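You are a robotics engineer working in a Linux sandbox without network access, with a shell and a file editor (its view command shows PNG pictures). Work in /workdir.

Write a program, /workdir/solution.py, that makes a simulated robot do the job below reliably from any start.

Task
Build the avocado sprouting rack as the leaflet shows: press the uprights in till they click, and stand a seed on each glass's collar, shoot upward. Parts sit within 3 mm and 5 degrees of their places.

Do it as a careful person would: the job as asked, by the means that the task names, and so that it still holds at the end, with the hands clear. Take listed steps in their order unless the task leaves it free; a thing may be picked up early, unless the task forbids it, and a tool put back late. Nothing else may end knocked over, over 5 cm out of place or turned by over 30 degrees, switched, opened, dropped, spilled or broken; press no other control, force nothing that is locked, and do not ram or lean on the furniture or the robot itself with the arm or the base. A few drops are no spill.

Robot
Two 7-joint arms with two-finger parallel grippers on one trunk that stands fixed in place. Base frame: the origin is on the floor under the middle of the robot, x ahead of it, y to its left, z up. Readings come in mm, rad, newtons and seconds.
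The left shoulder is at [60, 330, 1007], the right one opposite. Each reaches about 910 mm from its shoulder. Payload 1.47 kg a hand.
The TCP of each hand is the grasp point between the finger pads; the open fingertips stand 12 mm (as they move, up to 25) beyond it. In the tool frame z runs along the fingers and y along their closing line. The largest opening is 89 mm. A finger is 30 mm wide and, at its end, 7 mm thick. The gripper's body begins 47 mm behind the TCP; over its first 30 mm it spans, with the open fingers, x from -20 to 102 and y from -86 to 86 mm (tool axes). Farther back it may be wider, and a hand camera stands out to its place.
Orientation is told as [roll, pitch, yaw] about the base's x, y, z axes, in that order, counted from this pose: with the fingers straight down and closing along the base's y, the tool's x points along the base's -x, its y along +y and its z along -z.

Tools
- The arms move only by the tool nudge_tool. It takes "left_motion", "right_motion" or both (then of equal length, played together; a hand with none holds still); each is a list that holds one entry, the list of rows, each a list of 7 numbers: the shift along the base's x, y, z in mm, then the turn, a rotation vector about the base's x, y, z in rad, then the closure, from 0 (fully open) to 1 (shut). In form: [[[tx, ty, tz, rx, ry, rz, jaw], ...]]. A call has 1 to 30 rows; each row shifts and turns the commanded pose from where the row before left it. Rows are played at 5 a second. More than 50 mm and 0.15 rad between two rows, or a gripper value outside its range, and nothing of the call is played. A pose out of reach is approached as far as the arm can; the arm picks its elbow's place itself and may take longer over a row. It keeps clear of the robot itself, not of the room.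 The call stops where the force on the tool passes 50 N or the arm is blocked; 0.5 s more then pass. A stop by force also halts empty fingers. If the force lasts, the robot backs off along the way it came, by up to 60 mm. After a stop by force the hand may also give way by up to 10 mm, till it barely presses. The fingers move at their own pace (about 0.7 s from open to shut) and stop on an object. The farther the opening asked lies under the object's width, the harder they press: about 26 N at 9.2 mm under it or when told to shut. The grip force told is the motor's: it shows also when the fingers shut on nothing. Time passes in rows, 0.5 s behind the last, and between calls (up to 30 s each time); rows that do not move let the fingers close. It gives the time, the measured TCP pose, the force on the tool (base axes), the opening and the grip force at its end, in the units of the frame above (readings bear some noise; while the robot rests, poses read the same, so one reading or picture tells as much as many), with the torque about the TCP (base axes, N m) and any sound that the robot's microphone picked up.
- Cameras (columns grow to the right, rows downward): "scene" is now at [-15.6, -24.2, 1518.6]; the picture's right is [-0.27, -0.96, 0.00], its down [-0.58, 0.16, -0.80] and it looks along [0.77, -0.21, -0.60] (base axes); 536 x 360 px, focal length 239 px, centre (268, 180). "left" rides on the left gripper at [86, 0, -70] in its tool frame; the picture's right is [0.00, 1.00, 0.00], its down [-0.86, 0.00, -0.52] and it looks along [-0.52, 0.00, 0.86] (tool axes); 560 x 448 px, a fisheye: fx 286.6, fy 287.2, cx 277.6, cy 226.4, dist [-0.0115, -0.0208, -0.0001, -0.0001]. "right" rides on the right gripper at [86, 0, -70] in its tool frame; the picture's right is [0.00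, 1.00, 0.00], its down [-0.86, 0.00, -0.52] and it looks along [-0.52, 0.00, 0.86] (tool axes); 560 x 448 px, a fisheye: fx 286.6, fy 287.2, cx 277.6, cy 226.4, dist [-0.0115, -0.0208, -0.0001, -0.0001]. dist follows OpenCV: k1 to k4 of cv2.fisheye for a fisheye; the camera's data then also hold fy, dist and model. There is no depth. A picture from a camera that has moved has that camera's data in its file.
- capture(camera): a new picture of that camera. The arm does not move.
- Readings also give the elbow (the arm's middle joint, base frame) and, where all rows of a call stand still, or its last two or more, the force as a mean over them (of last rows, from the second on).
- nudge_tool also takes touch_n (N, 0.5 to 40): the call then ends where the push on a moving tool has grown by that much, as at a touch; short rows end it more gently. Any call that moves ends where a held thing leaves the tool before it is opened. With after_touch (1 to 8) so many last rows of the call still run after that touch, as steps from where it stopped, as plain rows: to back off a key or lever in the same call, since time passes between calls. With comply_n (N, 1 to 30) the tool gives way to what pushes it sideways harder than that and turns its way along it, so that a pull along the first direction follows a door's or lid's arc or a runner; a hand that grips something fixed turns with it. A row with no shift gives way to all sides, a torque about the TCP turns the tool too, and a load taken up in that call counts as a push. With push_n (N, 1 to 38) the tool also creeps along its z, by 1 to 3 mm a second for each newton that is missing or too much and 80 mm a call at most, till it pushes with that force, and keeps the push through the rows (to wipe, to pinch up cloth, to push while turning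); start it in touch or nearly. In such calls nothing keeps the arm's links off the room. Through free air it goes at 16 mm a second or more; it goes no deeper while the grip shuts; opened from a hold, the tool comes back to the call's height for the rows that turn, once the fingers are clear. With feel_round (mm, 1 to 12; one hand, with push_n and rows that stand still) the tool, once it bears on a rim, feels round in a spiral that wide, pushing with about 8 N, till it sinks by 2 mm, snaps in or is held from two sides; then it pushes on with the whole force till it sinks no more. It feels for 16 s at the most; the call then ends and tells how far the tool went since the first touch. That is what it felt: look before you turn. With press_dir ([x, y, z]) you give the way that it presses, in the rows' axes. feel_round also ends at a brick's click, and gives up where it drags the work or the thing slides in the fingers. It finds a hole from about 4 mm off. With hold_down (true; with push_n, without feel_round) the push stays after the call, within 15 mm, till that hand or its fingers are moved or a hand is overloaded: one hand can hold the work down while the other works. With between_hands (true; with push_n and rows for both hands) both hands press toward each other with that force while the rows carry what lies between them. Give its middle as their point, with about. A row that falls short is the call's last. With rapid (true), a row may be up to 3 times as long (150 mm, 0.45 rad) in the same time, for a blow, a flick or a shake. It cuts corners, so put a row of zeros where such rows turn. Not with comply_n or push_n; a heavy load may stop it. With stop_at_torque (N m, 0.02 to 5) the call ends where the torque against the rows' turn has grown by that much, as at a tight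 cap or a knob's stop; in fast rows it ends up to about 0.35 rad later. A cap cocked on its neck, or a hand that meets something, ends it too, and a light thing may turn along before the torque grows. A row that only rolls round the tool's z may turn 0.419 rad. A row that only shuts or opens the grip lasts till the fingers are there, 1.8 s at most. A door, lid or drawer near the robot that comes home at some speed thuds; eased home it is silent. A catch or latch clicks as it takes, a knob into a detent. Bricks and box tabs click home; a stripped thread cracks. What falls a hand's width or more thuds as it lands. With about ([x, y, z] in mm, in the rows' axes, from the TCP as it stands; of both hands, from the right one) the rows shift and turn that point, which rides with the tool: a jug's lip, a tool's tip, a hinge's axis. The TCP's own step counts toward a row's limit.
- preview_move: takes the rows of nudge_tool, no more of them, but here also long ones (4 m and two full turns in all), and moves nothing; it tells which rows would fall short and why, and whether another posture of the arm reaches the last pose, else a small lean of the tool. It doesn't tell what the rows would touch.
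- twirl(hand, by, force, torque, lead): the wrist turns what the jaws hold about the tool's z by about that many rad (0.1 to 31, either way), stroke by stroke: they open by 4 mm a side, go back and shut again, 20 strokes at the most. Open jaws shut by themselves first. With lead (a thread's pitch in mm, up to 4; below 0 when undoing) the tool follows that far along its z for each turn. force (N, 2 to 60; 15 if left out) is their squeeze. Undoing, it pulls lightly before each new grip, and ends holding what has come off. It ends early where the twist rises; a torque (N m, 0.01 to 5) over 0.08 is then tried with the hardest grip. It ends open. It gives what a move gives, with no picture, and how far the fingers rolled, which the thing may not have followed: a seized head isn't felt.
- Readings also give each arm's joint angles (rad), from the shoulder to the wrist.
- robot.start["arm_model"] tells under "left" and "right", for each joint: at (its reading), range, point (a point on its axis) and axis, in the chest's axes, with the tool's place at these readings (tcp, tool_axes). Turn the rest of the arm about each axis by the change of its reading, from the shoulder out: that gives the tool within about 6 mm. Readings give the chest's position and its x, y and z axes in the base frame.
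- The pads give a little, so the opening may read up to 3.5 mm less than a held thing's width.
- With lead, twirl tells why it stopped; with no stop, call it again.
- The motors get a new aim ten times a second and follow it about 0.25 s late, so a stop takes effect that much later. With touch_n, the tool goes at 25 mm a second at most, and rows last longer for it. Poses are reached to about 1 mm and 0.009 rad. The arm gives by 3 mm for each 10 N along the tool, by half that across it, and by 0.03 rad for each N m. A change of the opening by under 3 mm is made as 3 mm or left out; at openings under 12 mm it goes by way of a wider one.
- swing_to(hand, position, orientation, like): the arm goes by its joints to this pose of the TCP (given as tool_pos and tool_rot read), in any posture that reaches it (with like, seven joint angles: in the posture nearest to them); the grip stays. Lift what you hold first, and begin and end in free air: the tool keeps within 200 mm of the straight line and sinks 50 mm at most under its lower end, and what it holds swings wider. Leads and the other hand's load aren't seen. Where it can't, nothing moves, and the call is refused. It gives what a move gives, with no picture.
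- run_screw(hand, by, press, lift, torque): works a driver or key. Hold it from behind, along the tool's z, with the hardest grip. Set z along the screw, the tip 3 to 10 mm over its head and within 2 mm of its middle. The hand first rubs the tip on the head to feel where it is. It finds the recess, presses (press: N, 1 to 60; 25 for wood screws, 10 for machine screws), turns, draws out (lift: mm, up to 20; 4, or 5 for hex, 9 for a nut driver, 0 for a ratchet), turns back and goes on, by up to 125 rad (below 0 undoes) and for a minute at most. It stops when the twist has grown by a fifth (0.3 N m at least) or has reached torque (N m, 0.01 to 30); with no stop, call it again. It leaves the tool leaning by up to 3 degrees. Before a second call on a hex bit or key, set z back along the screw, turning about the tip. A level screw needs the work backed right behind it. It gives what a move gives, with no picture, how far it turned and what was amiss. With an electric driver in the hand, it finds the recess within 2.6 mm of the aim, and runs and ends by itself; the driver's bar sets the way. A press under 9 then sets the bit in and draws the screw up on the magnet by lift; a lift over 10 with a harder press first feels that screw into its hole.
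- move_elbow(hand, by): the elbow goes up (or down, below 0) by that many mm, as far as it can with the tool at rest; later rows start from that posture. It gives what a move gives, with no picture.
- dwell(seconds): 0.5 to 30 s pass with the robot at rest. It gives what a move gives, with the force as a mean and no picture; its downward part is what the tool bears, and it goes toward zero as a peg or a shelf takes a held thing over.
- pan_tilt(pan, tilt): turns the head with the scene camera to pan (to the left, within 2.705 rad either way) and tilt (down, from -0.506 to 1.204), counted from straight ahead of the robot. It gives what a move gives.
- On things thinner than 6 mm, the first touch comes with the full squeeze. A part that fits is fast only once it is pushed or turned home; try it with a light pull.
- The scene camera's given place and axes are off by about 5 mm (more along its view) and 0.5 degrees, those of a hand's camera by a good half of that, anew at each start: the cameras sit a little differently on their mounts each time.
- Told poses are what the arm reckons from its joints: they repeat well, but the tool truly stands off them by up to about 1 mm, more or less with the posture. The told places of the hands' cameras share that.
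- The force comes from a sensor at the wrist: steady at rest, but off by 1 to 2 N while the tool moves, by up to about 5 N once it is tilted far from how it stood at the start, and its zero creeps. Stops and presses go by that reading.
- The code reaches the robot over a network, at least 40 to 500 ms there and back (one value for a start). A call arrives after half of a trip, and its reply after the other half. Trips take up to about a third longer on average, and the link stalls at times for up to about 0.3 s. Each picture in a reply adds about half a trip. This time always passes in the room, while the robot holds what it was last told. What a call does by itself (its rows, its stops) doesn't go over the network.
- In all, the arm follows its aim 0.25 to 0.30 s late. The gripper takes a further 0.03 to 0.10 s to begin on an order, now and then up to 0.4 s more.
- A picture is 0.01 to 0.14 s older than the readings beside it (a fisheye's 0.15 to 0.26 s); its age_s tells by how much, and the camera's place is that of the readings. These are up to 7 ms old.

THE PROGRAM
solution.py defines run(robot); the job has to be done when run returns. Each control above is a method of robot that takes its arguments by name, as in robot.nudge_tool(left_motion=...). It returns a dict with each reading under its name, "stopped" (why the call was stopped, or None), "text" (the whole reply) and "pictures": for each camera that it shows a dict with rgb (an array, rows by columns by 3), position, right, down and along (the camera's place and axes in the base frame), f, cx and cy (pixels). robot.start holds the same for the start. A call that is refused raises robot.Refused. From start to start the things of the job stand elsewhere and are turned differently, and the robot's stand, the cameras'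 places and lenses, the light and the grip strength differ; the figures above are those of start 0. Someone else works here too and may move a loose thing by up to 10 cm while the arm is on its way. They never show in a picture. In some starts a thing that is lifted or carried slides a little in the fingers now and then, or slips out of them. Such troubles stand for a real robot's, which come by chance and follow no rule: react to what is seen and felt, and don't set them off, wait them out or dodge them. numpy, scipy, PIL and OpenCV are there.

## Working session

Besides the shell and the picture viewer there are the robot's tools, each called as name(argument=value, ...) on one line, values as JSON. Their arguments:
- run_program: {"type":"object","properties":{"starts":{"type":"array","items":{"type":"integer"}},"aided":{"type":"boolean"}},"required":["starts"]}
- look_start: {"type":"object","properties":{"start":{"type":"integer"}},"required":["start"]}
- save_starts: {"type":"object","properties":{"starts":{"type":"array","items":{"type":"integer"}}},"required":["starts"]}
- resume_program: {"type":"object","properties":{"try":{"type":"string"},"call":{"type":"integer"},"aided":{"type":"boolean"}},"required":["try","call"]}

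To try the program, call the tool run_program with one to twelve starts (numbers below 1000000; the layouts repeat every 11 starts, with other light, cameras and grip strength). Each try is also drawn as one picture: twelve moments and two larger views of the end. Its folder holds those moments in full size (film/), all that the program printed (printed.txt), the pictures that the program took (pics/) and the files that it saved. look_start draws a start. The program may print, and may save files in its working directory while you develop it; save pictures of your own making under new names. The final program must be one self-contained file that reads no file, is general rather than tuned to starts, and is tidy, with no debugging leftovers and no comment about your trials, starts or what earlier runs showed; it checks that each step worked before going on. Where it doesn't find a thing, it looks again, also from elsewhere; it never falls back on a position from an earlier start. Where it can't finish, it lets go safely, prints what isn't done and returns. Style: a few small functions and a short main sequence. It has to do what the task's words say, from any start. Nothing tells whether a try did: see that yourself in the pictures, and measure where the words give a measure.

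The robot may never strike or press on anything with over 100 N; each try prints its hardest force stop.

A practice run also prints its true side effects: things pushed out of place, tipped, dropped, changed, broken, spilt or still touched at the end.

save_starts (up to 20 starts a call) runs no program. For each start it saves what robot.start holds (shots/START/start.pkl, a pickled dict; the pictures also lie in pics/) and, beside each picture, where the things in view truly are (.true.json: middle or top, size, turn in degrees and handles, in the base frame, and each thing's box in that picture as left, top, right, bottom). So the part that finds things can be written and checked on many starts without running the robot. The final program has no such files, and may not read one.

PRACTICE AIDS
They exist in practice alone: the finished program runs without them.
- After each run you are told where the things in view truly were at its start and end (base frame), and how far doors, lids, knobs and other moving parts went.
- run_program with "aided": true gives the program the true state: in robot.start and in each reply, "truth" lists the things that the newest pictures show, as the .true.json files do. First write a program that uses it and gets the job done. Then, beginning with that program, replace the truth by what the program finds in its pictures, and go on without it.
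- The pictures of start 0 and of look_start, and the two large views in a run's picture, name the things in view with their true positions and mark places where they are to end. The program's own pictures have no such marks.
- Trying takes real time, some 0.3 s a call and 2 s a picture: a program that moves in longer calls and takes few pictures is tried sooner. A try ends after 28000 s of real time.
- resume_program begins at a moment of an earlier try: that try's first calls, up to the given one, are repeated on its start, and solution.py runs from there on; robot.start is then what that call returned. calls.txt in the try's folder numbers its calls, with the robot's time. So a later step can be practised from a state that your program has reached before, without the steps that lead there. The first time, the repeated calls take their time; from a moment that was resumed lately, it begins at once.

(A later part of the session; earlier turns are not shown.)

```bash
cd /workdir && ls dev runs | head -80 && cat dev/main.py
```

```text
dev:
aided.py
base_exp.py
hooks.py
kin.py
lib.py
main.py
mk.sh
mont.py
mounts.pkl
vision.py
vt.py

runs:
002_start0
003_start0
004_start0
005_start0
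006_start0
007_start0
008_start0
009_start0
010_start1
011_start2
011_start3
011_start4
011_start5
011_start6
011_start7
012_start5
013_start5
014_start5
015_start11
015_start12
015_start13
015_start14
015_start15
015_start16
015_start17
015_start18
015_start19
015_start20
016_start11
017_start1
"""Builds the avocado sprouting rack: two uprights, the rail, then four glasses, collars and seeds.

Every part is found and measured by fitting its outline to the pictures. Poses are 4 x 4 matrices
in mm; a part's frame has its origin at its foot, z up and y along the line that the fingers close on.
"""
from collections import namedtuple
from dataclasses import dataclass

import cv2
import numpy as np
from scipy.spatial.distance import cdist
from scipy.spatial.transform import Rotation


class Trouble(Exception):
    """A step did not go as planned."""


# ---------------------------------------------------------------- geometry

def frame(position=(0, 0, 0), turn=(0, 0, 0)):
    pose = np.eye(4)
    pose[:3, :3] = Rotation.from_rotvec(turn, degrees=True).as_matrix()
    pose[:3, 3] = position
    return pose


def level(position=(0, 0, 0), yaw=0.0):
    return frame(position, (0, 0, yaw))


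def up(height):
    return frame((0, 0, height))


def hand(lean):
    """A hand that points down, leaning forward by `lean` degrees, with its camera in front."""
    return frame(turn=(0, -lean, 0)) @ frame(turn=(180, 0, 0))


def carry(pose, points):
    return np.asarray(points, float) @ pose[:3, :3].T + pose[:3, 3]


def yaw_of(pose):
    return np.degrees(np.arctan2(pose[1, 0], pose[0, 0]))


def levelled(pose):
    return level(pose[:3, 3], yaw_of(pose))


def apart(a, b):
    """Horizontal distance of two poses."""
    return np.linalg.norm(a[:2, 3] - b[:2, 3])


def unit(v):
    return v / np.linalg.norm(v, axis=-1, keepdims=True)


def grid(xs, ys, zs):
    return np.array([(x, y, z) for x in xs for y in ys for z in zs], float)


def ring(radius, z, x=0.0):
    angle = np.linspace(0, 2 * np.pi, 40, endpoint=False)
    return np.c_[x + radius * np.cos(angle), radius * np.sin(angle), np.full(40, z)]


inv = np.linalg.inv


# ---------------------------------------------------------------- the parts

# A convex shape, and the mix of red, green and blue that rises from its inside to its outside.
Outline = namedtuple('Outline', 'points rise solid', defaults=[False])
RED, GREY = np.array([1.0, 0, 0]), np.ones(3) / 3
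HOLES, SLOTS = (-105, -35, 35, 105), (-150, 150)


@dataclass(eq=False)
class Part:
    name: str
    outlines: list
    bulk: np.ndarray        # points on its upper side, for keeping clear of it
    seats: tuple = ()       # where it belongs, in the frame of the rack's base
    entry: float = 0        # how far it sinks from meeting the rack to its seat
    width: float = 0        # between the finger pads
    hold: float = 0         # height at which the pads hold it
    low: float = 0          # height of the lowest corner of the fingers
    lean: int = 10          # least lean of the hand
    round: bool = True
    rest: float = 0         # height of its foot over the table as it is laid out

    @property
    def top(self):
        return self.bulk[:, 2].max()

    @property
    def radius(self):
        return np.hypot(*self.bulk[:, :2].T).max()


def board(width, top, hole, slot_x, slot_y):
    """Outlines and bulk of a board with four round holes and two slots."""
    outlines = [Outline(grid((-172, 172), (-width / 2, width / 2), [top]), -RED)]
    outlines += [Outline(ring(hole / 2, top, x), RED) for x in HOLES]
    outlines += [Outline(grid((x - slot_x / 2, x + slot_x / 2), (-slot_y / 2, slot_y / 2), [top]), RED) for x in SLOTS]
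    return outlines, grid(np.linspace(-172, 172, 44), np.linspace(-width / 2, width / 2, 9), [top])


def seats(places, height, yaw=0):
    return tuple(level((x, 0, height), yaw) for x in places)


BASE = Part('base', *board(96, 20, 44, 12.5, 36.5), round=False)
RAIL = Part('rail', *board(58, 12, 45, 13.5, 28), seats([0], 70),
            entry=19, width=58, hold=6, low=1, lean=0, round=False)
UPRIGHT = Part('upright',
               [Outline(grid((-x, x), (-6, 6), zs), RED, True) for x, zs in ((18, (0, 12)), (28, (12, 62)), (13, (62, 81)))],
               np.r_[grid((-28, -20, 20, 28), (-6, 6), [62]), grid((-13, -4, 4, 13), (-6, 6), [81])],
               seats(SLOTS, 8, 90), entry=12, width=12, hold=52, low=24, round=False, rest=6)
GLASS = Part('glass', [Outline(np.r_[ring(21, 0), ring(21, 104)], np.array([2.5, -2.5, 0]))], ring(21, 104),
             seats(HOLES, 7), entry=75, width=42, hold=94, low=79, lean=20)
COLLAR = Part('collar', [Outline(ring(24.5, 19), -GREY), Outline(ring(6, 6), GREY)], ring(24.5, 19),
              seats(HOLES, 103), entry=8, width=49, hold=16.5, low=2)
EGG = np.vstack([ring(r, z) for r, z in ((8, 1), (14, 7), (17, 13), (18, 19), (17, 26), (14, 34), (9, 41))])
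SEED = Part('seed', [Outline(EGG, np.array([-0.5, 0, 1]))], np.r_[ring(18, 25), ring(10, 42), ring(6, 62)][::2],
            seats(HOLES, 109), entry=13, width=36, hold=19, low=5)
STEPS = (UPRIGHT, RAIL, GLASS, COLLAR, SEED)


# ---------------------------------------------------------------- seeing

def project(pic, points):
    rays = np.asarray(points, float) - pic['position']
    x, y, z = rays @ pic['right'], rays @ pic['down'], rays @ pic['along']
    spread = 1 / z
    if 'dist' in pic:
        radius = np.hypot(x, y) + 1e-9
        angle = np.arctan2(radius, z)
        spread = angle * np.polyval([*pic['dist'][::-1], 1], angle ** 2) / radius
    return np.stack([pic['cx'] + pic['f'] * x * spread, pic['cy'] + pic.get('fy', pic['f']) * y * spread], -1)


def colours(pic, points):
    pixels = project(pic, points).astype(np.float32)
    return cv2.remap(pic['rgb'], pixels[..., 0], pixels[..., 1], cv2.INTER_LINEAR)


def shifted(pic, motion):
    """The same picture with its camera moved."""
    axes = {name: motion[:3, :3] @ pic[name] for name in ('right', 'down', 'along')}
    return {**pic, **axes, 'position': carry(motion, pic['position'])}


def silhouette(points, eye):
    """Corners of a convex shape as seen from `eye`, and the outward direction of each side."""
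    rays = points - eye
    axis = unit(unit(rays).mean(0))
    across = unit(np.cross(axis, (0.6, 0.8, 0.01)))
    flat = rays @ np.c_[across, np.cross(axis, across)] / (rays @ axis)[:, None]
    corners = points[cv2.convexHull(flat.astype(np.float32), returnPoints=False)[:, 0]]
    outward = unit(np.cross(corners - eye, np.roll(corners, -1, 0) - eye))
    return corners, outward * -np.sign(outward @ axis)[:, None]


def hidden(points, bodies, eye, margin):
    result = np.zeros(len(points), bool)
    for body in bodies:
        result |= ((points - eye) @ silhouette(body, eye)[1].T < margin).all(1)
    return result


def edge_points(outlines, pose, eye):
    """Points along the outlines, with their outward directions and colour mixes."""
    rows = []
    for outline in outlines:
        corners, outward = silhouette(carry(pose, outline.points), eye)
        sides = np.roll(corners, -1, 0) - corners
        lengths = np.linalg.norm(sides, axis=1)
        ends = np.cumsum(lengths)
        run = np.arange(1, ends[-1], 2.0)
        side = np.searchsorted(ends, run)
        points = corners[side] + sides[side] * (1 - (ends[side] - run) / lengths[side])[:, None]
        others = [carry(pose, o.points) for o in outlines if o.solid and o is not outline]
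        rows.append(np.c_[points, outward[side], np.tile(outline.rise, (len(run), 1))][~hidden(points, others, eye, 0.3)])
    return np.hsplit(np.vstack(rows), 3)


def in_view(pic, points):
    u, v = project(pic, points).T
    inside = (np.hypot(u - pic['cx'], v - pic['cy']) < 275) & (v > 8) & (v < 0.87 * len(pic['rgb']))
    return inside & ~hidden(points, pic['blockers'], pic['position'], 1.5)


def contrast(inner, outer, rise):
    return ((outer - inner) * rise).sum(-1) / (inner.mean(-1) + outer.mean(-1) + 40)


def edge_offsets(pic, points, outward, rise, reach):
    """For each point: how many pixels outward the best edge lies, its contrast, and a pixel's size in mm."""
    pixel = np.linalg.norm(points - pic['position'], axis=1, keepdims=True) / pic['f']
    steps = np.arange(-reach - 1.5, reach + 1.6, 0.5)
    sideways = np.cross(outward, unit(points - pic['position'])) * pixel
    lines = points[:, None] + (outward * pixel)[:, None] * steps[:, None]
    rgb = sum(colours(pic, lines + k * sideways[:, None]) for k in (-1.5, 0, 1.5)) / 3
    strength, steps = contrast(rgb[:, :-4], rgb[:, 4:], rise[:, None]), steps[2:-2]
    best = 1 + (strength * (1 - 0.5 * (steps / (reach + 1)) ** 2))[:, 1:-1].argmax(1)
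    before, peak, after = (strength[np.arange(len(points)), best + k] for k in (-1, 0, 1))
    between = np.clip(0.25 * (after - before) / np.maximum(2 * peak - before - after, 1e-6), -0.5, 0.5)
    return steps[best] + between, peak, pixel


def fit(pics, outlines, guess, slack, reaches=(10, 7, 5, 3, 2, 2)):
    """Draws `guess` onto the edges in the pictures; `slack` is its doubt along and about its own axes.

    Returns the pose and the share of the outline that lies on an edge.
    """
    stiffness = np.asarray(slack, float) ** -2
    axes, change = guess[:3, :3], np.zeros(6)
    for reach in reaches:
        pose, rows = guess @ frame(change[:3], change[3:]), []
        for pic in pics:
            points, outward, rise = edge_points(outlines, pose, pic['position'])
            shown = in_view(pic, points)
            if shown.sum() >= 12:
                points, outward = points[shown], outward[shown]
                offsets, peaks, pixel = edge_offsets(pic, points, outward, rise[shown], reach)
                lever = np.radians(np.cross(points - pose[:3, 3], outward))
                rows.append(np.c_[outward @ axes / pixel, lever @ axes / pixel, offsets, peaks])
        if not rows:
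            return guess, 0.0
        rows = np.vstack(rows)
        effect, offsets, clear, step = rows[:, :6], rows[:, 6], np.clip(rows[:, 7] / 0.07, 0, 1), np.zeros(6)
        for scale in (reach, reach / 2, reach / 4):
            misses = offsets - effect @ step
            weighted = effect.T * clear ** 2 / (1 + (misses / scale) ** 2) ** 2
            step = np.linalg.solve(weighted @ effect + np.diag(stiffness), weighted @ offsets - stiffness * change)
        change += step
    return guess @ frame(change[:3], change[3:]), np.mean(clear * (np.abs(misses) < 1))


def best_in_cell(pic, part, pose):
    """Score and pose of the best match among the shifts of `pose` by up to 30 mm."""
    step = 6 if part.radius > 100 else 4
    shifts = grid(*[np.arange(step / 2 - 30, 30, step)] * 2, [0])
    points, outward, rise = edge_points(part.outlines, pose, pic['position'])
    some = np.linspace(0, len(points) - 1, 70).astype(int)
    inner, outer = (colours(pic, shifts[:, None] + (points + k * step * outward)[some]) for k in (-0.7, 0.7))
    scores = np.clip(contrast(inner, outer, rise[some]), -0.05, 0.15).mean(1)
    return scores.max(), frame(shifts[scores.argmax()]) @ pose


def candidates(pic, part, centre, span, yaws):
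    """Standing poses of the part within `span` of the point `centre`, the most likely first."""
    cells = np.arange(30 - span, span, 60)
    scored = [best_in_cell(pic, part, level(cell, yaw)) for cell in centre + grid(cells, cells, [0]) for yaw in yaws]
    return distinct([s for s in scored if s[0] > 0.03], 12)


def distinct(scored, spacing):
    """The poses of (score, pose) pairs, best first, without those that lie close to a better one."""
    kept = []
    for _, pose in sorted(scored, key=lambda s: -s[0]):
        if all(apart(pose, other) > spacing for other in kept):
            kept.append(pose)
    return kept


def search(pic, part, centre, span, yaws=(0,), height_doubt=1.5):
    """All poses near `centre` at which the part's outline is clearly seen, the clearest first."""
    found = []
    for guess in candidates(pic, part, centre, span, yaws)[:12]:
        pose, share = fit([pic], part.outlines, guess, (8, 8, height_doubt, 0.2, 0.2, 0.01 if part.round else 5))
        shown = in_view(pic, edge_points(part.outlines, pose, pic['position'])[0]).mean()
        found.append((share * min(1, shown / 0.6), levelled(pose)))
    return distinct([f for f in found if f[0] > 0.6], part.radius)


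# ---------------------------------------------------------------- the arms

FULL_OPENING = 88.8


def tip(opening):
    """How far the fingertips stand beyond the TCP."""
    return np.sqrt(54.7 ** 2 - (opening / 2 - 9) ** 2) - 30.5


def fingers(opening):
    """The two fingers with their links, as convex bodies in the tool frame."""
    end, knuckle = tip(opening), (55 + 0.38 * opening, -33 - 0.27 * opening)
    one = np.r_[grid((-15, 0, 15), (opening / 2, opening / 2 + 7), (end, end - 20, end - 45)),
                grid((-15, 0, 15), [opening / 2 + 13], (end - 9, end - 22)),
                grid((-15, 0, 15), [opening / 2 + 19], [end - 40]),
                grid((-15, 0, 15), knuckle[:1], knuckle[1:])]
    return [one, one * (1, -1, 1)]


def gripper(opening):
    """Points on the underside of the whole hand, in the tool frame."""
    return np.vstack([*fingers(opening), grid((-20, 8, 35), np.linspace(-55, 55, 9), [-47]),
                      grid([-55], (-30, 0, 30), [-85]), grid((75, 105), (-15, 15), [-55])])


def grip_on(part, lean):
    """Pose of the tool in the frame of the part that it holds."""
    ahead = (part.hold - part.low - 15 * np.sin(np.radians(lean))) / np.cos(np.radians(lean))
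    return up(part.hold) @ hand(lean) @ up(ahead - tip(part.width))


class Arm:
    def __init__(self, robot, side):
        self.robot, self.side, self.sign = robot, side, 1 if side == 'left' else -1
        self.shoulder = np.array([60, 330 * self.sign, 1007.0])
        self.home = level((400, 470 * self.sign, 1020)) @ hand(10)
        self.mount = np.zeros(3)        # how far the camera sits from its told place, in tool axes
        self.closure, self.clicks = 0.0, 0
        self.note(robot.start)
        self.aim = self.tool[:3, 3].copy()

    def note(self, reply):
        turn = Rotation.from_euler('xyz', reply[self.side + '_tool_rot']).as_rotvec(degrees=True)
        self.tool = frame(reply[self.side + '_tool_pos'], turn) @ frame(turn=(0, 180, 0))
        self.force = np.array(reply[self.side + '_ft_force'])
        self.opening = reply[self.side + '_gripper_width']
        self.clicks += any('heard' in line and ('snap' in line or 'click' in line)
                           for line in reply.get('text', '').splitlines())

    def reaches(self, tool):
        wrist = carry(tool, (0, 0, -247)) - self.shoulder
        along = wrist @ tool[:3, 2]
        return np.hypot(along, np.sqrt(wrist @ wrist - along ** 2) - 76) < 628
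< truncated lines 381-473 >
... [Arm(robot, 'left'), Arm(robot, 'right')]
        self.base = None
        self.loose = {part: [] for part in STEPS}
        self.open = {part: list(part.seats) for part in STEPS}
        self.built = []                 # (part, seat) of what is in place

    # -- keeping clear

    def obstacles(self, but=None):
        things = [(BASE, self.base)] + [(part, self.base @ seat) for part, seat in self.built]
        things += [(part, pose) for part in STEPS for pose in self.loose[part]]
        return np.vstack([carry(pose, part.bulk) for part, pose in things if pose is not but])

    def highest(self, start, end, radius):
        """The highest point of anything within `radius` of the way between two poses."""
        points = self.obstacles()
        way = np.linspace(start[:2, 3], end[:2, 3], 25)
        return points[cdist(points[:, :2], way).min(1) < radius, 2].max(initial=self.base[2, 3])

    def travel(self, arm, tool, opening=None, part=None, grip=None):
        """Goes up, across and down to a tool pose, with the hand and what it holds above everything on the way."""
        height = self.highest(arm.tool, tool, 110) + 45
        if part:
            height = max(height, self.highest(arm.tool, tool, part.radius + 30) + 20 + grip[2, 3])
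        way = [up(max(0, height - pose[2, 3])) @ pose for pose in (arm.tool, tool)]
        if opening is not None:
            arm.move(way[0])
        arm.move(*way, tool, opening=opening)

    def make_room(self, arm):
        other = self.other(arm)
        if apart(other.tool, other.home) > 20:
            self.travel(other, other.home, opening=60)

    def other(self, arm):
        return self.arms[arm is self.arms[0]]

    # -- finding things

    def find_base(self):
        for pan, tilt in ((0, 0.75), (0.25, 0.6), (-0.25, 0.6)):
            self.robot.pan_tilt(pan=pan, tilt=tilt)
            pic = picture(self.robot, 'scene')
            for height in TABLE_HEIGHTS:
                found = search(pic, BASE, np.array([700, 0, height]), 240, np.arange(66, 115, 3), 2)
                if found:
                    self.base = found[0]
                    return
        raise Trouble("the rack's base was not found")

    def view(self, arm, x, y):
        """Takes a picture straight down from above the point (x, y) of the base's frame."""
        self.make_room(arm)
        tool = levelled(self.base @ level((x, y, 250), -90)) @ hand(31)
        self.travel(arm, tool, opening=FULL_OPENING)
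        return arm.look()

    def get_bearings(self, arm):
        """Calibrates the arm's camera and fixes the base's place with it."""
        pic = arm.calibrate(self.view(arm, 40 * arm.sign, 20))
        for lift in (0, 12, -12, 24, -24):
            found = search(pic, BASE, self.base[:3, 3] + (0, 0, lift), 60, yaw_of(self.base) + np.arange(-6, 7, 3), 8)
            if found:
                self.base = found[0]
                return pic
        raise Trouble("the rack's base was not found from close by")

    def lying_about(self, pic, part):
        """The loose parts of one kind that the picture shows."""
        yaws = [0] if part.round else yaw_of(self.base @ part.seats[0]) + np.arange(-24, 25, 3 if part is RAIL else 8)
        centre = np.r_[pic['position'][:2], self.base[2, 3] + part.rest]
        on_rack = carry(self.base, BASE.bulk)[:, :2]
        return [pose for pose in search(pic, part, centre, 210, yaws) if cdist(on_rack, [pose[:2, 3]]).min() > 10]

    def survey(self, parts, views=VIEWS):
        """Looks from more and more places until as many loose parts are known as there are open seats."""
        for part in parts:
            self.loose[part] = []
        for pair in views:
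            for arm, (x, y) in sorted(zip(self.arms, pair), key=lambda v: apart(v[0].tool, v[0].home) < 20):
                missing = [part for part in parts if len(self.loose[part]) < len(self.open[part])]
                if not missing:
                    return
                pic = self.view(arm, x, y)
                for part in missing:
                    new = [p for p in self.lying_about(pic, part) if all(apart(p, old) > part.radius for old in self.loose[part])]
                    self.loose[part] = (self.loose[part] + new)[:len(self.open[part])]

    def fit_base(self, pic, slack=(3, 3, 1.5, 0.15, 0.15, 0.7)):
        """The base's pose in this picture, or None if too little of it shows."""
        bodies = {part: [carry(self.base @ seat, np.r_[part.bulk, part.bulk * (1, 1, 0)]) for p, seat in self.built if p is part]
                  for part in STEPS}
        outlines = BASE.outlines
        if bodies[RAIL]:
            outlines = [o._replace(points=carry(RAIL.seats[0], o.points)) for o in RAIL.outlines[:5]] + BASE.outlines[:1]
        blockers = pic['blockers'] + [body for part in STEPS if part is not RAIL for body in bodies[part]]
        pic = {**pic, 'blockers': blockers}
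        shown = in_view(pic, edge_points(outlines, self.base, pic['position'])[0]).sum()
        pose, share = fit([pic], outlines, self.base, slack, (7, 5, 3, 2, 2))
        return pose if share > 0.45 and shown * share > 60 else None

    # -- choosing a grip

    def headings(self, arm, part, pose, lean, lift, opening, obstacles):
        """(cost, pose turned to that heading) for each heading of the hand that the arm can reach."""
        grip, points, options = grip_on(part, lean), gripper(opening), []
        for turn in range(0, 360, 10 if part.round else 180):
            turned = pose @ level(yaw=turn)
            askew = abs((yaw_of(turned) - arm.bearing(pose) + 180) % 360 - 180)
            if askew < 110 and arm.reaches(turned @ grip) and arm.reaches(up(lift) @ turned @ grip):
                body = carry(turned @ grip, points)
                room = cdist(body[:, :2], obstacles[:, :2])[body[:, 2:] < obstacles[:, 2] + 1].min(initial=14)
                options.append((0.1 * askew + 0.5 * (14 - room) ** 2, turned))
        return options

    def plan(self, part, seat):
        """Chooses the loose part, the arm, and the hand's lean and headings for picking it up and for setting it in."""
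        plans, goal = [], self.base @ seat
        for index, pose in enumerate(self.loose[part]):
            obstacles = self.obstacles(but=pose)
            near = [obstacles[cdist(obstacles[:, :2], [p[:2, 3]])[:, 0] < 150] for p in (pose, goal)]
            for arm in self.arms:
                for lean in range(part.lean, 46, 2):
                    rise = part.entry + 30
                    takes = self.headings(arm, part, pose, lean, goal[2, 3] - pose[2, 3] + rise, part.width + 18, near[0])
                    puts = takes and self.headings(arm, part, goal, lean, rise, part.width + 10, near[1])
                    if puts:
                        take, put = (min(options, key=lambda o: o[0]) for options in (takes, puts))
                        plans.append((lean + take[0] + put[0], index, arm, lean, take[1], inv(self.base) @ put[1]))
        if not plans:
            raise Trouble(f'no {part.name} is within reach')
        return min(plans, key=lambda p: p[0])[1:]

    # -- handling a part

    def pick(self, arm, part, pose, grip):
        """Looks at the part from just above it and again with the fingers round it, then takes it."""
        slack = (*ON_TABLE, 0.01 if part.round else 2)
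        above = up(part.top - part.low + 10)
        self.travel(arm, above @ pose @ grip, opening=part.width + 18)
        pic = arm.look()
        seen, share = fit([pic], part.outlines, pose, slack)
        if share < 0.5 or apart(seen, pose) > 8:
            raise Trouble(f'the {part.name} is not where it was seen')
        pose = levelled(seen)
        arm.move(up(part.top - part.low + 4) @ pose @ grip)
        if arm.lower((pose @ grip)[2, 3], 5, 5) and arm.tool[2, 3] > (pose @ grip)[2, 3] + 3:
            raise Trouble(f'the fingers met something on their way down to the {part.name}')
        seen, share = fit([arm.look()], part.outlines, pose, slack)
        if share < 0.4 or apart(seen, pose) > 3:
            raise Trouble(f'the {part.name} is not between the fingers')
        arm.set_fingers(0)
        self.check_held(arm, part)
        return levelled(seen)

    @staticmethod
    def check_held(arm, part):
        if not -4 < arm.opening - part.width < 2:
            raise Trouble(f'the {part.name} is not in the fingers')

    def measure(self, arm, part, grip, watcher=None):
        """Updates the base's pose from new pictures and returns the tool's pose in the held part's frame."""
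        self.check_held(arm, part)
        held = arm.tool @ inv(grip)
        body = carry(held, np.r_[part.bulk, part.bulk * (1, 1, 0)] * 1.06)
        pics = [arm.look()]
        base = self.fit_base({**pics[0], 'blockers': pics[0]['blockers'] + [body]})
        if base is not None:
            self.base = base
        if watcher:
            side = watcher.look()
            side['blockers'] += arm.finger_bodies()
            base = self.fit_base({**side, 'blockers': side['blockers'] + [body]})
            if base is not None:
                pics.append(shifted(side, self.base @ inv(base)))
        pivot = up(part.hold)
        outlines = [o._replace(points=carry(inv(pivot), o.points)) for o in part.outlines]
        guesses = [held @ pivot @ frame((0, 0, -drop), (0, tilt, 0)) for drop, tilt in ((0, 0), (6, 0), (6, 6), (6, -6))]
        fits = [fit(pics, outlines, guess, IN_FINGERS, (14, 10, 7, 5, 3, 2, 2)) for guess in guesses]
        seen, share = max(fits, key=lambda f: f[1] + 0.04 * (f is fits[0]))
        return inv(seen @ inv(pivot)) @ arm.tool if share > 0.3 else grip

    def post_watcher(self, arm, seat):
        """Puts the other hand where its camera sees the held upright and its slot from the side."""
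        watcher = self.other(arm)
        place = level((self.base @ seat)[:3, 3], yaw_of(self.base) - 90 - 68 * watcher.sign)
        self.travel(watcher, place @ frame((-165, 0, 105)) @ hand(45), opening=FULL_OPENING)
        return watcher

    def insert(self, arm, part, grip, seat):
        """Carries the held part to its seat, lines it up and lowers it; tries again where it catches."""
        short = level((0, 85, 0)) if part is RAIL else level()
        self.travel(arm, up(part.entry + 20) @ levelled(self.base) @ short @ seat @ grip, part=part, grip=grip)
        watcher = self.post_watcher(arm, seat) if part is UPRIGHT else None
        grip = self.measure(arm, part, grip, watcher)
        arm.move(up(part.entry + 20) @ levelled(self.base) @ short @ seat @ grip, up(part.entry + 12) @ levelled(self.base) @ seat @ grip)
        for dx, dy in RETRIES:
            grip = self.measure(arm, part, grip, watcher)
            seated = levelled(self.base) @ seat @ frame((dx, dy, 0)) @ grip
            arm.move(up(part.entry + 4) @ seated, pace=10)
            caught = part.entry > 20 and (arm.lower(seated[2, 3] + part.entry - 6, 2, 4) or arm.lower(seated[2, 3] + 17, 4, 4))
            caught or arm.lower(seated[2, 3] - 5, 2, 3 if part in (COLLAR, SEED) else 6)
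            self.check_held(arm, part)
            if arm.tool[2, 3] < seated[2, 3] + (12 if part is SEED else 5):
                return
            arm.move(up(part.entry + 10) @ seated, pace=15)
        raise Trouble(f'the {part.name} does not go into its place')

    def let_go(self, arm, part):
        arm.set_fingers(part.width + 10)
        arm.shift((0, 0, part.top - part.low + 20), 20)

    def press(self, arm, seat):
        """Presses on the upright with the shut fingertips till it clicks, steering against the arm's sideways give."""
        top = levelled(self.base) @ seat @ up(UPRIGHT.top + 1.5)
        tool = next(t for t in (top @ hand(lean) @ frame((15, 0, -tip(0))) for lean in range(8, 40, 2)) if arm.reaches(up(30) @ t))
        arm.move(up(25) @ tool)
        arm.set_fingers(0)
        arm.move(up(5) @ tool, pace=8)
        start, idle, clicks, sent = arm.tool[:3, 3], arm.force, arm.clicks, np.zeros(3)
        for depth in range(7, 45, 3):
            give, force = arm.tool[:3, 3] - start - sent, arm.force - idle
            if arm.clicks > clicks or force[2] > 30:
                break
            drift = (give[:2] - 0.3 * force[:2]) / max(give[2], 4) * (give[2] + 3)
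            arm.shift(np.r_[-drift, -depth] - sent, 2)
            sent = np.r_[-drift, -depth]
        arm.shift(-sent + (0, 0, 25), 10)

    def check_seated(self, arm, part, seat):
        """Looks whether the part sits in its place; returns where it is seen if it does not."""
        pic = arm.look()
        base = self.fit_base({**pic, 'blockers': pic['blockers'] + [carry(self.base @ seat, np.r_[part.bulk, part.bulk * (1, 1, 0)])]})
        goal = levelled(self.base if base is None else base) @ seat
        seen, share = fit([pic], part.outlines, goal, (3, 3, 3, 1.5, 1.5, 0.01 if part.round else 1))
        return seen, share, goal

    def fit_part(self, part, seat):
        """Fetches one loose part and sets it into its seat."""
        if not self.loose[part]:
            raise Trouble(f'no loose {part.name} was found')
        index, arm, lean, pose, goal = self.plan(part, seat)
        self.make_room(arm)
        clicks = arm.clicks
        try:
            pose = self.pick(arm, part, pose, grip_on(part, lean))
            del self.loose[part][index]
            self.insert(arm, part, inv(pose) @ arm.tool, goal)
        finally:
            self.let_go(arm, part)
        for _ in range(3):
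            if part is UPRIGHT and arm.clicks == clicks:
                self.press(arm, goal)
        self.check_seated(arm, part, goal)

    def build(self, part):
        """Fills all seats of one kind of part, beginning with the one farthest from where the parts lie."""
        for attempt in range(len(part.seats) + 6):
            if not self.open[part]:
                return
            source = self.loose[part][0] if self.loose[part] else self.base
            self.open[part].sort(key=lambda seat: apart(self.base @ seat, source))
            try:
                self.fit_part(part, self.open[part][-1])
                self.built.append((part, self.open[part].pop()))
            except Trouble as trouble:
                print(f'Looking again: {trouble}.')
                self.survey([part])
        if self.open[part]:
            raise Trouble(f'a {part.name} could not be put in place')


def run(robot):
    job = Job(robot)
    try:
        for arm in job.arms:
            arm.swing_home()
        job.find_base()
        for arm in job.arms:
            job.get_bearings(arm)
        job.survey(STEPS)
        for part in STEPS:
            job.build(part)
        print('The rack is built.')
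    except (Trouble, robot.Refused) as trouble:
        left = ', '.join(f'{len(seats)} x {part.name}' for part, seats in job.open.items() if seats)
        print(f'Not done: {left} ({trouble}).')
    for arm in job.arms:
        job.make_room(arm)
```

```bash
cd /workdir && cat dev/hooks.py dev/mk.sh dev/vt.py dev/mont.py
```

```text
# ======== practice logging (not part of the final program) ========
import pickle as _pk, sys as _sys, traceback as _tb
np.set_printoptions(suppress=True, linewidth=200, precision=1)
_NAMES = {'base': 'rack base', 'rail': 'rack rail', 'upright': 'rack upright', 'glass': 'sprouting glass', 'collar': 'seed collar', 'seed': 'sprouted seed'}
class _Spy:
    def __init__(s, robot):
        s._r = robot; s.start = robot.start; s.Refused = robot.Refused; s.n = 0; s.t = 0; s.truth = robot.start.get('truth') or []
        s.f = open('log.txt', 'w'); s.fits = []
    def w(s, *a): s.f.write(' '.join(str(x) for x in a) + '\n'); s.f.flush()
    def __getattr__(s, name):
        f = getattr(s._r, name)
        def call(**kw):
            r = f(**kw); s.n += 1; s.t = r.get('t', s.t)
            if r.get('truth') is not None: s.truth = r['truth']
            for p in (r.get('pictures') or {}).values(): p['call'] = s.n; p['cam'] = kw.get('camera')
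            extra = [l[:110] for l in r['text'].split('\n') if not l.startswith(('stops so', 't:', 'left_', 'right_', 'chest', 'head', 'left joints', 'right joints'))]
            if name == 'nudge_tool':
                h = 'left' if 'left_motion' in kw else 'right'; rows = np.array(kw[h + '_motion'][0])
                s.w(f'  .{s.n} {s.t} {h[0]} n{len(rows)} d{rows[:, :3].sum(0)} {"touch" if "touch_n" in kw else ""} -> {r[h + "_tool_pos"]} F{r[h + "_ft_force"]} w{r[h + "_gripper_width"]}', extra or '')
            elif name != 'capture': s.w(f'  .{s.n} {name}', extra or '')
            return r
        return call
    def true(s, part, pose):
        c = carry(pose, (0, 0, part.top / 2)); T = [t for t in s.truth if t['name'] == _NAMES[part.name]]
        if not T: return ''
        t = min(T, key=lambda t: np.linalg.norm(t['centre'] - c))
        tilt = np.degrees(np.arccos(min(1, pose[2, 2])))
        return f"err {c - t['centre']} tilt {tilt:.1f}/{t['tilt']} true {t['centre']} yaw {t['yaw']}"
def _d(T): return f"{T[:3, 3]} {Rotation.from_matrix(T[:3, :3]).as_rotvec(degrees=True)}"
_run, _fit = run, fit
def run(robot):
    spy = _Spy(robot); last = {}
    def fit2(pics, outlines, guess, slack, *a):
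        r = _fit(pics, outlines, guess, slack, *a); who = _sys._getframe(1).f_code.co_name; last['share'] = r[1]
        if who == '<listcomp>': who = _sys._getframe(2).f_code.co_name
        if who != 'search':
            spy.fits.append(dict(who=who, pics=[{k: v for k, v in p.items() if k != 'rgb'} for p in pics], outlines=[tuple(o) for o in outlines], guess=guess, slack=slack, args=a, result=r, truth=spy.truth, part=last.get('part')))
            spy.w(f'    fit#{len(spy.fits) - 1} {who} pics {[p["call"] for p in pics]} share {r[1]:.2f} moved {_d(inv(guess) @ r[0])}')
        return r
    globals()['fit'] = fit2
    globals()['print'] = lambda *a: (spy.w('PRINT', *a), _sys.stdout.write(f'[{spy.n}] ' + ' '.join(map(str, a)) + '\n'))
    def wrap(cls, name, after):
        f = getattr(cls, name)
        def g(self, *a, **k):
            if name == 'fit_part': last['part'] = a[0].name; spy.w(f'=== {a[0].name} seat {a[1][:3, 3]} call {spy.n}')
            r = f(self, *a, **k); after(self, r, *a, **k); return r
        setattr(cls, name, g)
    wrap(Job, 'fit_part', lambda *a: None)
    wrap(Job, 'get_bearings', lambda j, r, arm: spy.w('BEARINGS', arm.side, arm.mount, _d(j.base), spy.true(BASE, j.base)))
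    wrap(Job, 'survey', lambda j, r, parts, **k: [spy.w('SURVEY', p.name, [x[:3, 3] for x in j.loose[p]]) for p in parts])
    wrap(Job, 'plan', lambda j, r, part, seat: spy.w('PLAN', r[1].side, 'lean', r[2], 'take', r[3][:3, 3], round(yaw_of(r[3])), 'put', round(yaw_of(j.base @ r[4]))))
    wrap(Job, 'pick', lambda j, r, arm, part, *a: spy.w('PICK', part.name, spy.true(part, r)))
    def measured(j, r, arm, part, grip, *a):
        spy.w('MEASURE', part.name, spy.true(part, arm.tool @ inv(r)), '| slid', _d(up(-part.hold) @ grip @ inv(r) @ up(part.hold)), '| base', spy.true(BASE, j.base).split('tilt')[0])
    wrap(Job, 'measure', measured)
    wrap(Job, 'check_seated', lambda j, r, arm, part, seat: spy.w('SEATED', part.name, f'{last["share"]:.2f}', _d(inv(r[2]) @ r[0]) if r else '', spy.true(part, j.base @ seat)))
    try: _run(spy)
    except Exception: spy.w(_tb.format_exc()); _sys.stdout.write(_tb.format_exc()[-600:])
    _pk.dump(spy.fits, open('fits.pkl', 'wb'))
#!/bin/bash
cd /workdir; cat dev/main.py dev/hooks.py > solution.py; python3 -c "import ast;ast.parse(open('solution.py').read())"
import sys; sys.path.insert(0,'/workdir/dev')
from vision import *
import json
from PIL import Image
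np.set_printoptions(suppress=True,linewidth=200,precision=2)
def load(path):
    path=path.replace('.png','').replace('.json','')
    c=json.load(open(path+'.json'))
    for k in ('position','right','down','along'): c[k]=np.array(c[k],float)
    c['rgb']=np.array(Image.open(path+'.png').convert('RGB')).astype(np.float32)
    return c
def desc(T): return f"{np.round(T[:3,3],1)} {np.round(np.degrees(Rotation.from_matrix(T[:3,:3]).as_rotvec()),2)}"
def overlay(pic,items,s=2,crop=None):
    im=cv2.resize(np.clip(pic['rgb'],0,255).astype(np.uint8),None,fx=s,fy=s,interpolation=cv2.INTER_CUBIC)
    for x,e,peak in items:
        for a,b,p in zip(project(pic,x),project(pic,e),peak):
            good=np.linalg.norm(a-b)<1 and p>0.02
            cv2.circle(im,tuple(np.round((a+0.5)*s-0.5).astype(int)),1 if s>1 else 0,(0,255,0) if good else (255,0,0),-1)
    if crop is not None: im=im[crop[1]*s:crop[3]*s,crop[0]*s:crop[2]*s]
    return im[::-1,::-1]
def stack(ims,cols=1):
    w=max(i.shape[1] for i in ims);h=max(i.shape[0] for i in ims)
    W=np.zeros((h*((len(ims)+cols-1)//cols),w*cols,3),np.uint8)
    for k,i in enumerate(ims):
        if i.ndim==2: i=np.dstack([i]*3)
        W[(k//cols)*h:(k//cols)*h+i.shape[0],(k%cols)*w:(k%cols)*w+i.shape[1]]=i
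    return W
def save(im,p='/workdir/pics/a.png'): Image.fromarray(np.ascontiguousarray(im)).save(p)
import pickle
from scipy.optimize import least_squares
def toolpose(p,rot):
    T=np.eye(4); T[:3,:3]=Rotation.from_euler('xyz',rot).as_matrix()@np.diag([-1.,1,-1]); T[:3,3]=p; return T
def dataset(s,run='015'):
    D=pickle.load(open(f'/workdir/runs/{run}_start{s}/data.pkl','rb'))
    for p in D:
        for k in ('position','right','down','along'): p[k]=np.array(p[k],float)
        p['rgb']=p['rgb'].astype(np.float32)
        if 'tcp' in p: p['tool']=toolpose(p['tcp'],p['rot'])
    return D
def truth(D,name,h):
    return [level((t['centre'][0],t['centre'][1],t['centre'][2]-h/2),t['yaw']+90) for t in D[0]['truth'] if name in t['name']]
def campose(p):
    T=np.eye(4); T[:3,:3]=np.c_[p['right'],p['down'],p['along']]; T[:3,3]=p['position']; return T
def moved(p,M):
    q=dict(p); q['position']=carry(M,p['position'])
    for k in ('right','down','along'): q[k]=M[:3,:3]@p[k]
    return q
def tipz(w): return -29.7+np.sqrt(54.7**2-(w/2-9)**2)
def plane(c,T,o,u,v,ur,vr,s=4,grid=10,gain=1):
    U=np.arange(ur[0],ur[1],1/s); V=np.arange(vr[0],vr[1],1/s)
    P=carry(T,np.array(o,float)+U[None,:,None]*np.array(u,float)+V[:,None,None]*np.array(v,float))
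    im=np.clip(255*(colours(c,P)/255)**(1/gain),0,255).astype(np.uint8)
    if grid:
        for a in range(int(np.ceil(ur[0]/grid))*grid,int(ur[1]),grid):
            x=int(round((a-ur[0])*s)); im[::4,min(x,im.shape[1]-1)]=(255,0,0) if a==0 else (0,255,255)
            if a%(2*grid)==0: cv2.putText(im,str(a),(x+1,10),0,0.35,(255,255,0),1)
        for a in range(int(np.ceil(vr[0]/grid))*grid,int(vr[1]),grid):
            y=int(round((a-vr[0])*s)); im[min(y,im.shape[0]-1),::4]=(255,0,0) if a==0 else (0,255,255)
            if a%(2*grid)==0: cv2.putText(im,str(a),(1,y-1),0,0.35,(255,255,0),1)
    return im
MOUNTS=pickle.load(open('/workdir/dev/mounts.pkl','rb'))
def fixed(p,s): return moved(p,p['tool']@MOUNTS[s,p['hand']]@np.linalg.inv(p['tool']))
import sys
from PIL import Image
def mont(files,out,cols=2,scale=1.0,rot=False):
    ims=[Image.open(f).convert('RGB') for f in files]
    if rot: ims=[i.rotate(180) for i in ims]
    ims=[i.resize((int(i.width*scale),int(i.height*scale)),Image.LANCZOS) for i in ims]
    w=max(i.width for i in ims);h=max(i.height for i in ims)
    W=Image.new('RGB',(w*cols,h*((len(ims)+cols-1)//cols)))
    for k,i in enumerate(ims): W.paste(i,((k%cols)*w,(k//cols)*h))
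    W.save(out)
if __name__=='__main__':
    mont(sys.argv[5:],sys.argv[1],int(sys.argv[2]),float(sys.argv[3]),int(sys.argv[4]))
```

```bash
cd /workdir && sed -n 290,420p dev/main.py
```

```text
def fingers(opening):
    """The two fingers with their links, as convex bodies in the tool frame."""
    end, knuckle = tip(opening), (55 + 0.38 * opening, -33 - 0.27 * opening)
    one = np.r_[grid((-15, 0, 15), (opening / 2, opening / 2 + 7), (end, end - 20, end - 45)),
                grid((-15, 0, 15), [opening / 2 + 13], (end - 9, end - 22)),
                grid((-15, 0, 15), [opening / 2 + 19], [end - 40]),
                grid((-15, 0, 15), knuckle[:1], knuckle[1:])]
    return [one, one * (1, -1, 1)]


def gripper(opening):
    """Points on the underside of the whole hand, in the tool frame."""
    return np.vstack([*fingers(opening), grid((-20, 8, 35), np.linspace(-55, 55, 9), [-47]),
                      grid([-55], (-30, 0, 30), [-85]), grid((75, 105), (-15, 15), [-55])])


def grip_on(part, lean):
    """Pose of the tool in the frame of the part that it holds."""
    ahead = (part.hold - part.low - 15 * np.sin(np.radians(lean))) / np.cos(np.radians(lean))
    return up(part.hold) @ hand(lean) @ up(ahead - tip(part.width))


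class Arm:
    def __init__(self, robot, side):
        self.robot, self.side, self.sign = robot, side, 1 if side == 'left' else -1
        self.shoulder = np.array([60, 330 * self.sign, 1007.0])
        self.home = level((400, 470 * self.sign, 1020)) @ hand(10)
        self.mount = np.zeros(3)        # how far the camera sits from its told place, in tool axes
        self.closure, self.clicks = 0.0, 0
        self.note(robot.start)
        self.aim = self.tool[:3, 3].copy()

    def note(self, reply):
        turn = Rotation.from_euler('xyz', reply[self.side + '_tool_rot']).as_rotvec(degrees=True)
        self.tool = frame(reply[self.side + '_tool_pos'], turn) @ frame(turn=(0, 180, 0))
        self.force = np.array(reply[self.side + '_ft_force'])
        self.opening = reply[self.side + '_gripper_width']
        self.clicks += any('heard' in line and ('snap' in line or 'click' in line)
                           for line in reply.get('text', '').splitlines())

    def reaches(self, tool):
        wrist = carry(tool, (0, 0, -247)) - self.shoulder
        along = wrist @ tool[:3, 2]
        return np.hypot(along, np.sqrt(wrist @ wrist - along ** 2) - 76) < 628

    def bearing(self, pose):
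        return np.degrees(np.arctan2(*(pose[:3, 3] - self.shoulder)[1::-1]))

    def swing_home(self):
        """Brings the arm into its working posture, with the camera in front."""
        angles = Rotation.from_matrix((self.home @ frame(turn=(0, 180, 0)))[:3, :3]).as_euler('xyz')
        self.note(self.robot.swing_to(hand=self.side, position=self.home[:3, 3].tolist(),
                                      orientation=angles.tolist(), like=[0, 0, 0, 1.9, 0, 1.3, 0]))
        self.aim = self.tool[:3, 3].copy()

    def play(self, steps, **options):
        """Plays rows of shift and turn; returns why they were stopped, if they were."""
        for first in range(0, len(steps), 30):
            rows = np.array(steps[first:first + 30], float)
            motion = [[[*row, self.closure] for row in rows.tolist()]]
            reply = self.robot.nudge_tool(**{self.side + '_motion': motion}, **options)
            self.note(reply)
            if reply['stopped']:
                sideways = np.abs(rows[:, :2]).sum() > 0
                self.aim = np.r_[self.tool[:2, 3] if sideways else self.aim[:2], self.tool[2, 3]]
                return reply['stopped']
            self.aim = self.aim + rows[:, :3].sum(0)
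        return None

    def move(self, *tools, opening=None, pace=35):
        """Moves through free air by way of the given tool poses and comes to rest."""
        if opening is not None:
            self.closure = float(1 - opening / FULL_OPENING)
        steps, place, axes = [], self.aim, self.tool[:3, :3]
        for tool in tools:
            shift, turn = tool[:3, 3] - place, Rotation.from_matrix(tool[:3, :3] @ axes.T).as_rotvec()
            count = int(max(np.linalg.norm(shift) / pace, np.linalg.norm(turn) / 0.11)) + 1
            steps += [np.r_[shift, turn] / count] * count
            place, axes = tool[:3, 3], tool[:3, :3]
        stopped = self.play(steps + [np.zeros(6)] * 2)
        miss = self.tool[:3, 3] - self.aim
        self.aim = self.aim + miss * (0.25 if np.linalg.norm(miss) < 2 else 1)
        if stopped:
            raise Trouble(f'the {self.side} arm was {stopped}')

    def shift(self, shift, pace, **options):
        count = int(np.linalg.norm(shift) / pace) + 1
        return self.play([np.r_[shift, 0, 0, 0] / count] * count, **options)

    def lower(self, height, pace, force):
        """Goes straight down to the given height of the TCP; returns whether a touch ended it."""
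        return bool(self.shift((0, 0, height - self.aim[2]), pace, touch_n=force))

    def set_fingers(self, opening):
        self.closure = float(1 - opening / FULL_OPENING)
        self.play([np.zeros(6)])

    def finger_bodies(self):
        return [carry(self.tool, body) for body in fingers(self.opening)]

    def look(self):
        pic = picture(self.robot, self.side)
        return {**shifted(pic, frame(self.tool[:3, :3] @ self.mount)), 'blockers': self.finger_bodies()}

    def calibrate(self, pic):
        """Learns the camera's true place from where its own open fingertips show; returns the corrected picture."""
        end, half = tip(self.opening), self.opening / 2
        pads = [Outline(grid((-14, 14), (s * half, s * (half + 7.4)), (end - 20, end)), GREY) for s in (1, -1)]
        seen, share = fit([{**pic, 'blockers': []}], pads, self.tool, (5, 5, 5, 0.01, 0.01, 0.01), (20, 14, 10, 6, 4, 2, 2))
        if share < 0.4:
            raise Trouble(f'the {self.side} camera does not show its fingers')
        error = self.tool[:3, 3] - seen[:3, 3]
        self.mount += error @ self.tool[:3, :3]
        return shifted(pic, frame(error))


def picture(robot, camera):
    pic = robot.capture(camera=camera)['pictures'][camera]
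    vectors = {name: np.array(pic[name], float) for name in ('position', 'right', 'down', 'along')}
    return {**pic, **vectors, 'rgb': np.asarray(pic['rgb'], np.float32), 'blockers': []}


# ---------------------------------------------------------------- the job

TABLE_HEIGHTS = (754, 739, 769, 724, 784)
ON_TABLE = (4, 4, 1.5, 0.15, 0.15)
IN_FINGERS = (4, 0.4, 5, 0.3, 5, 0.4)
# Where to look from, in the base's frame (x along it to the left, y toward the robot).
VIEWS = (((270, 30), (-280, 10)), ((150, 90), (-150, 90)), ((330, -20), (-330, -30)), ((260, 130), (-280, 130)))
```

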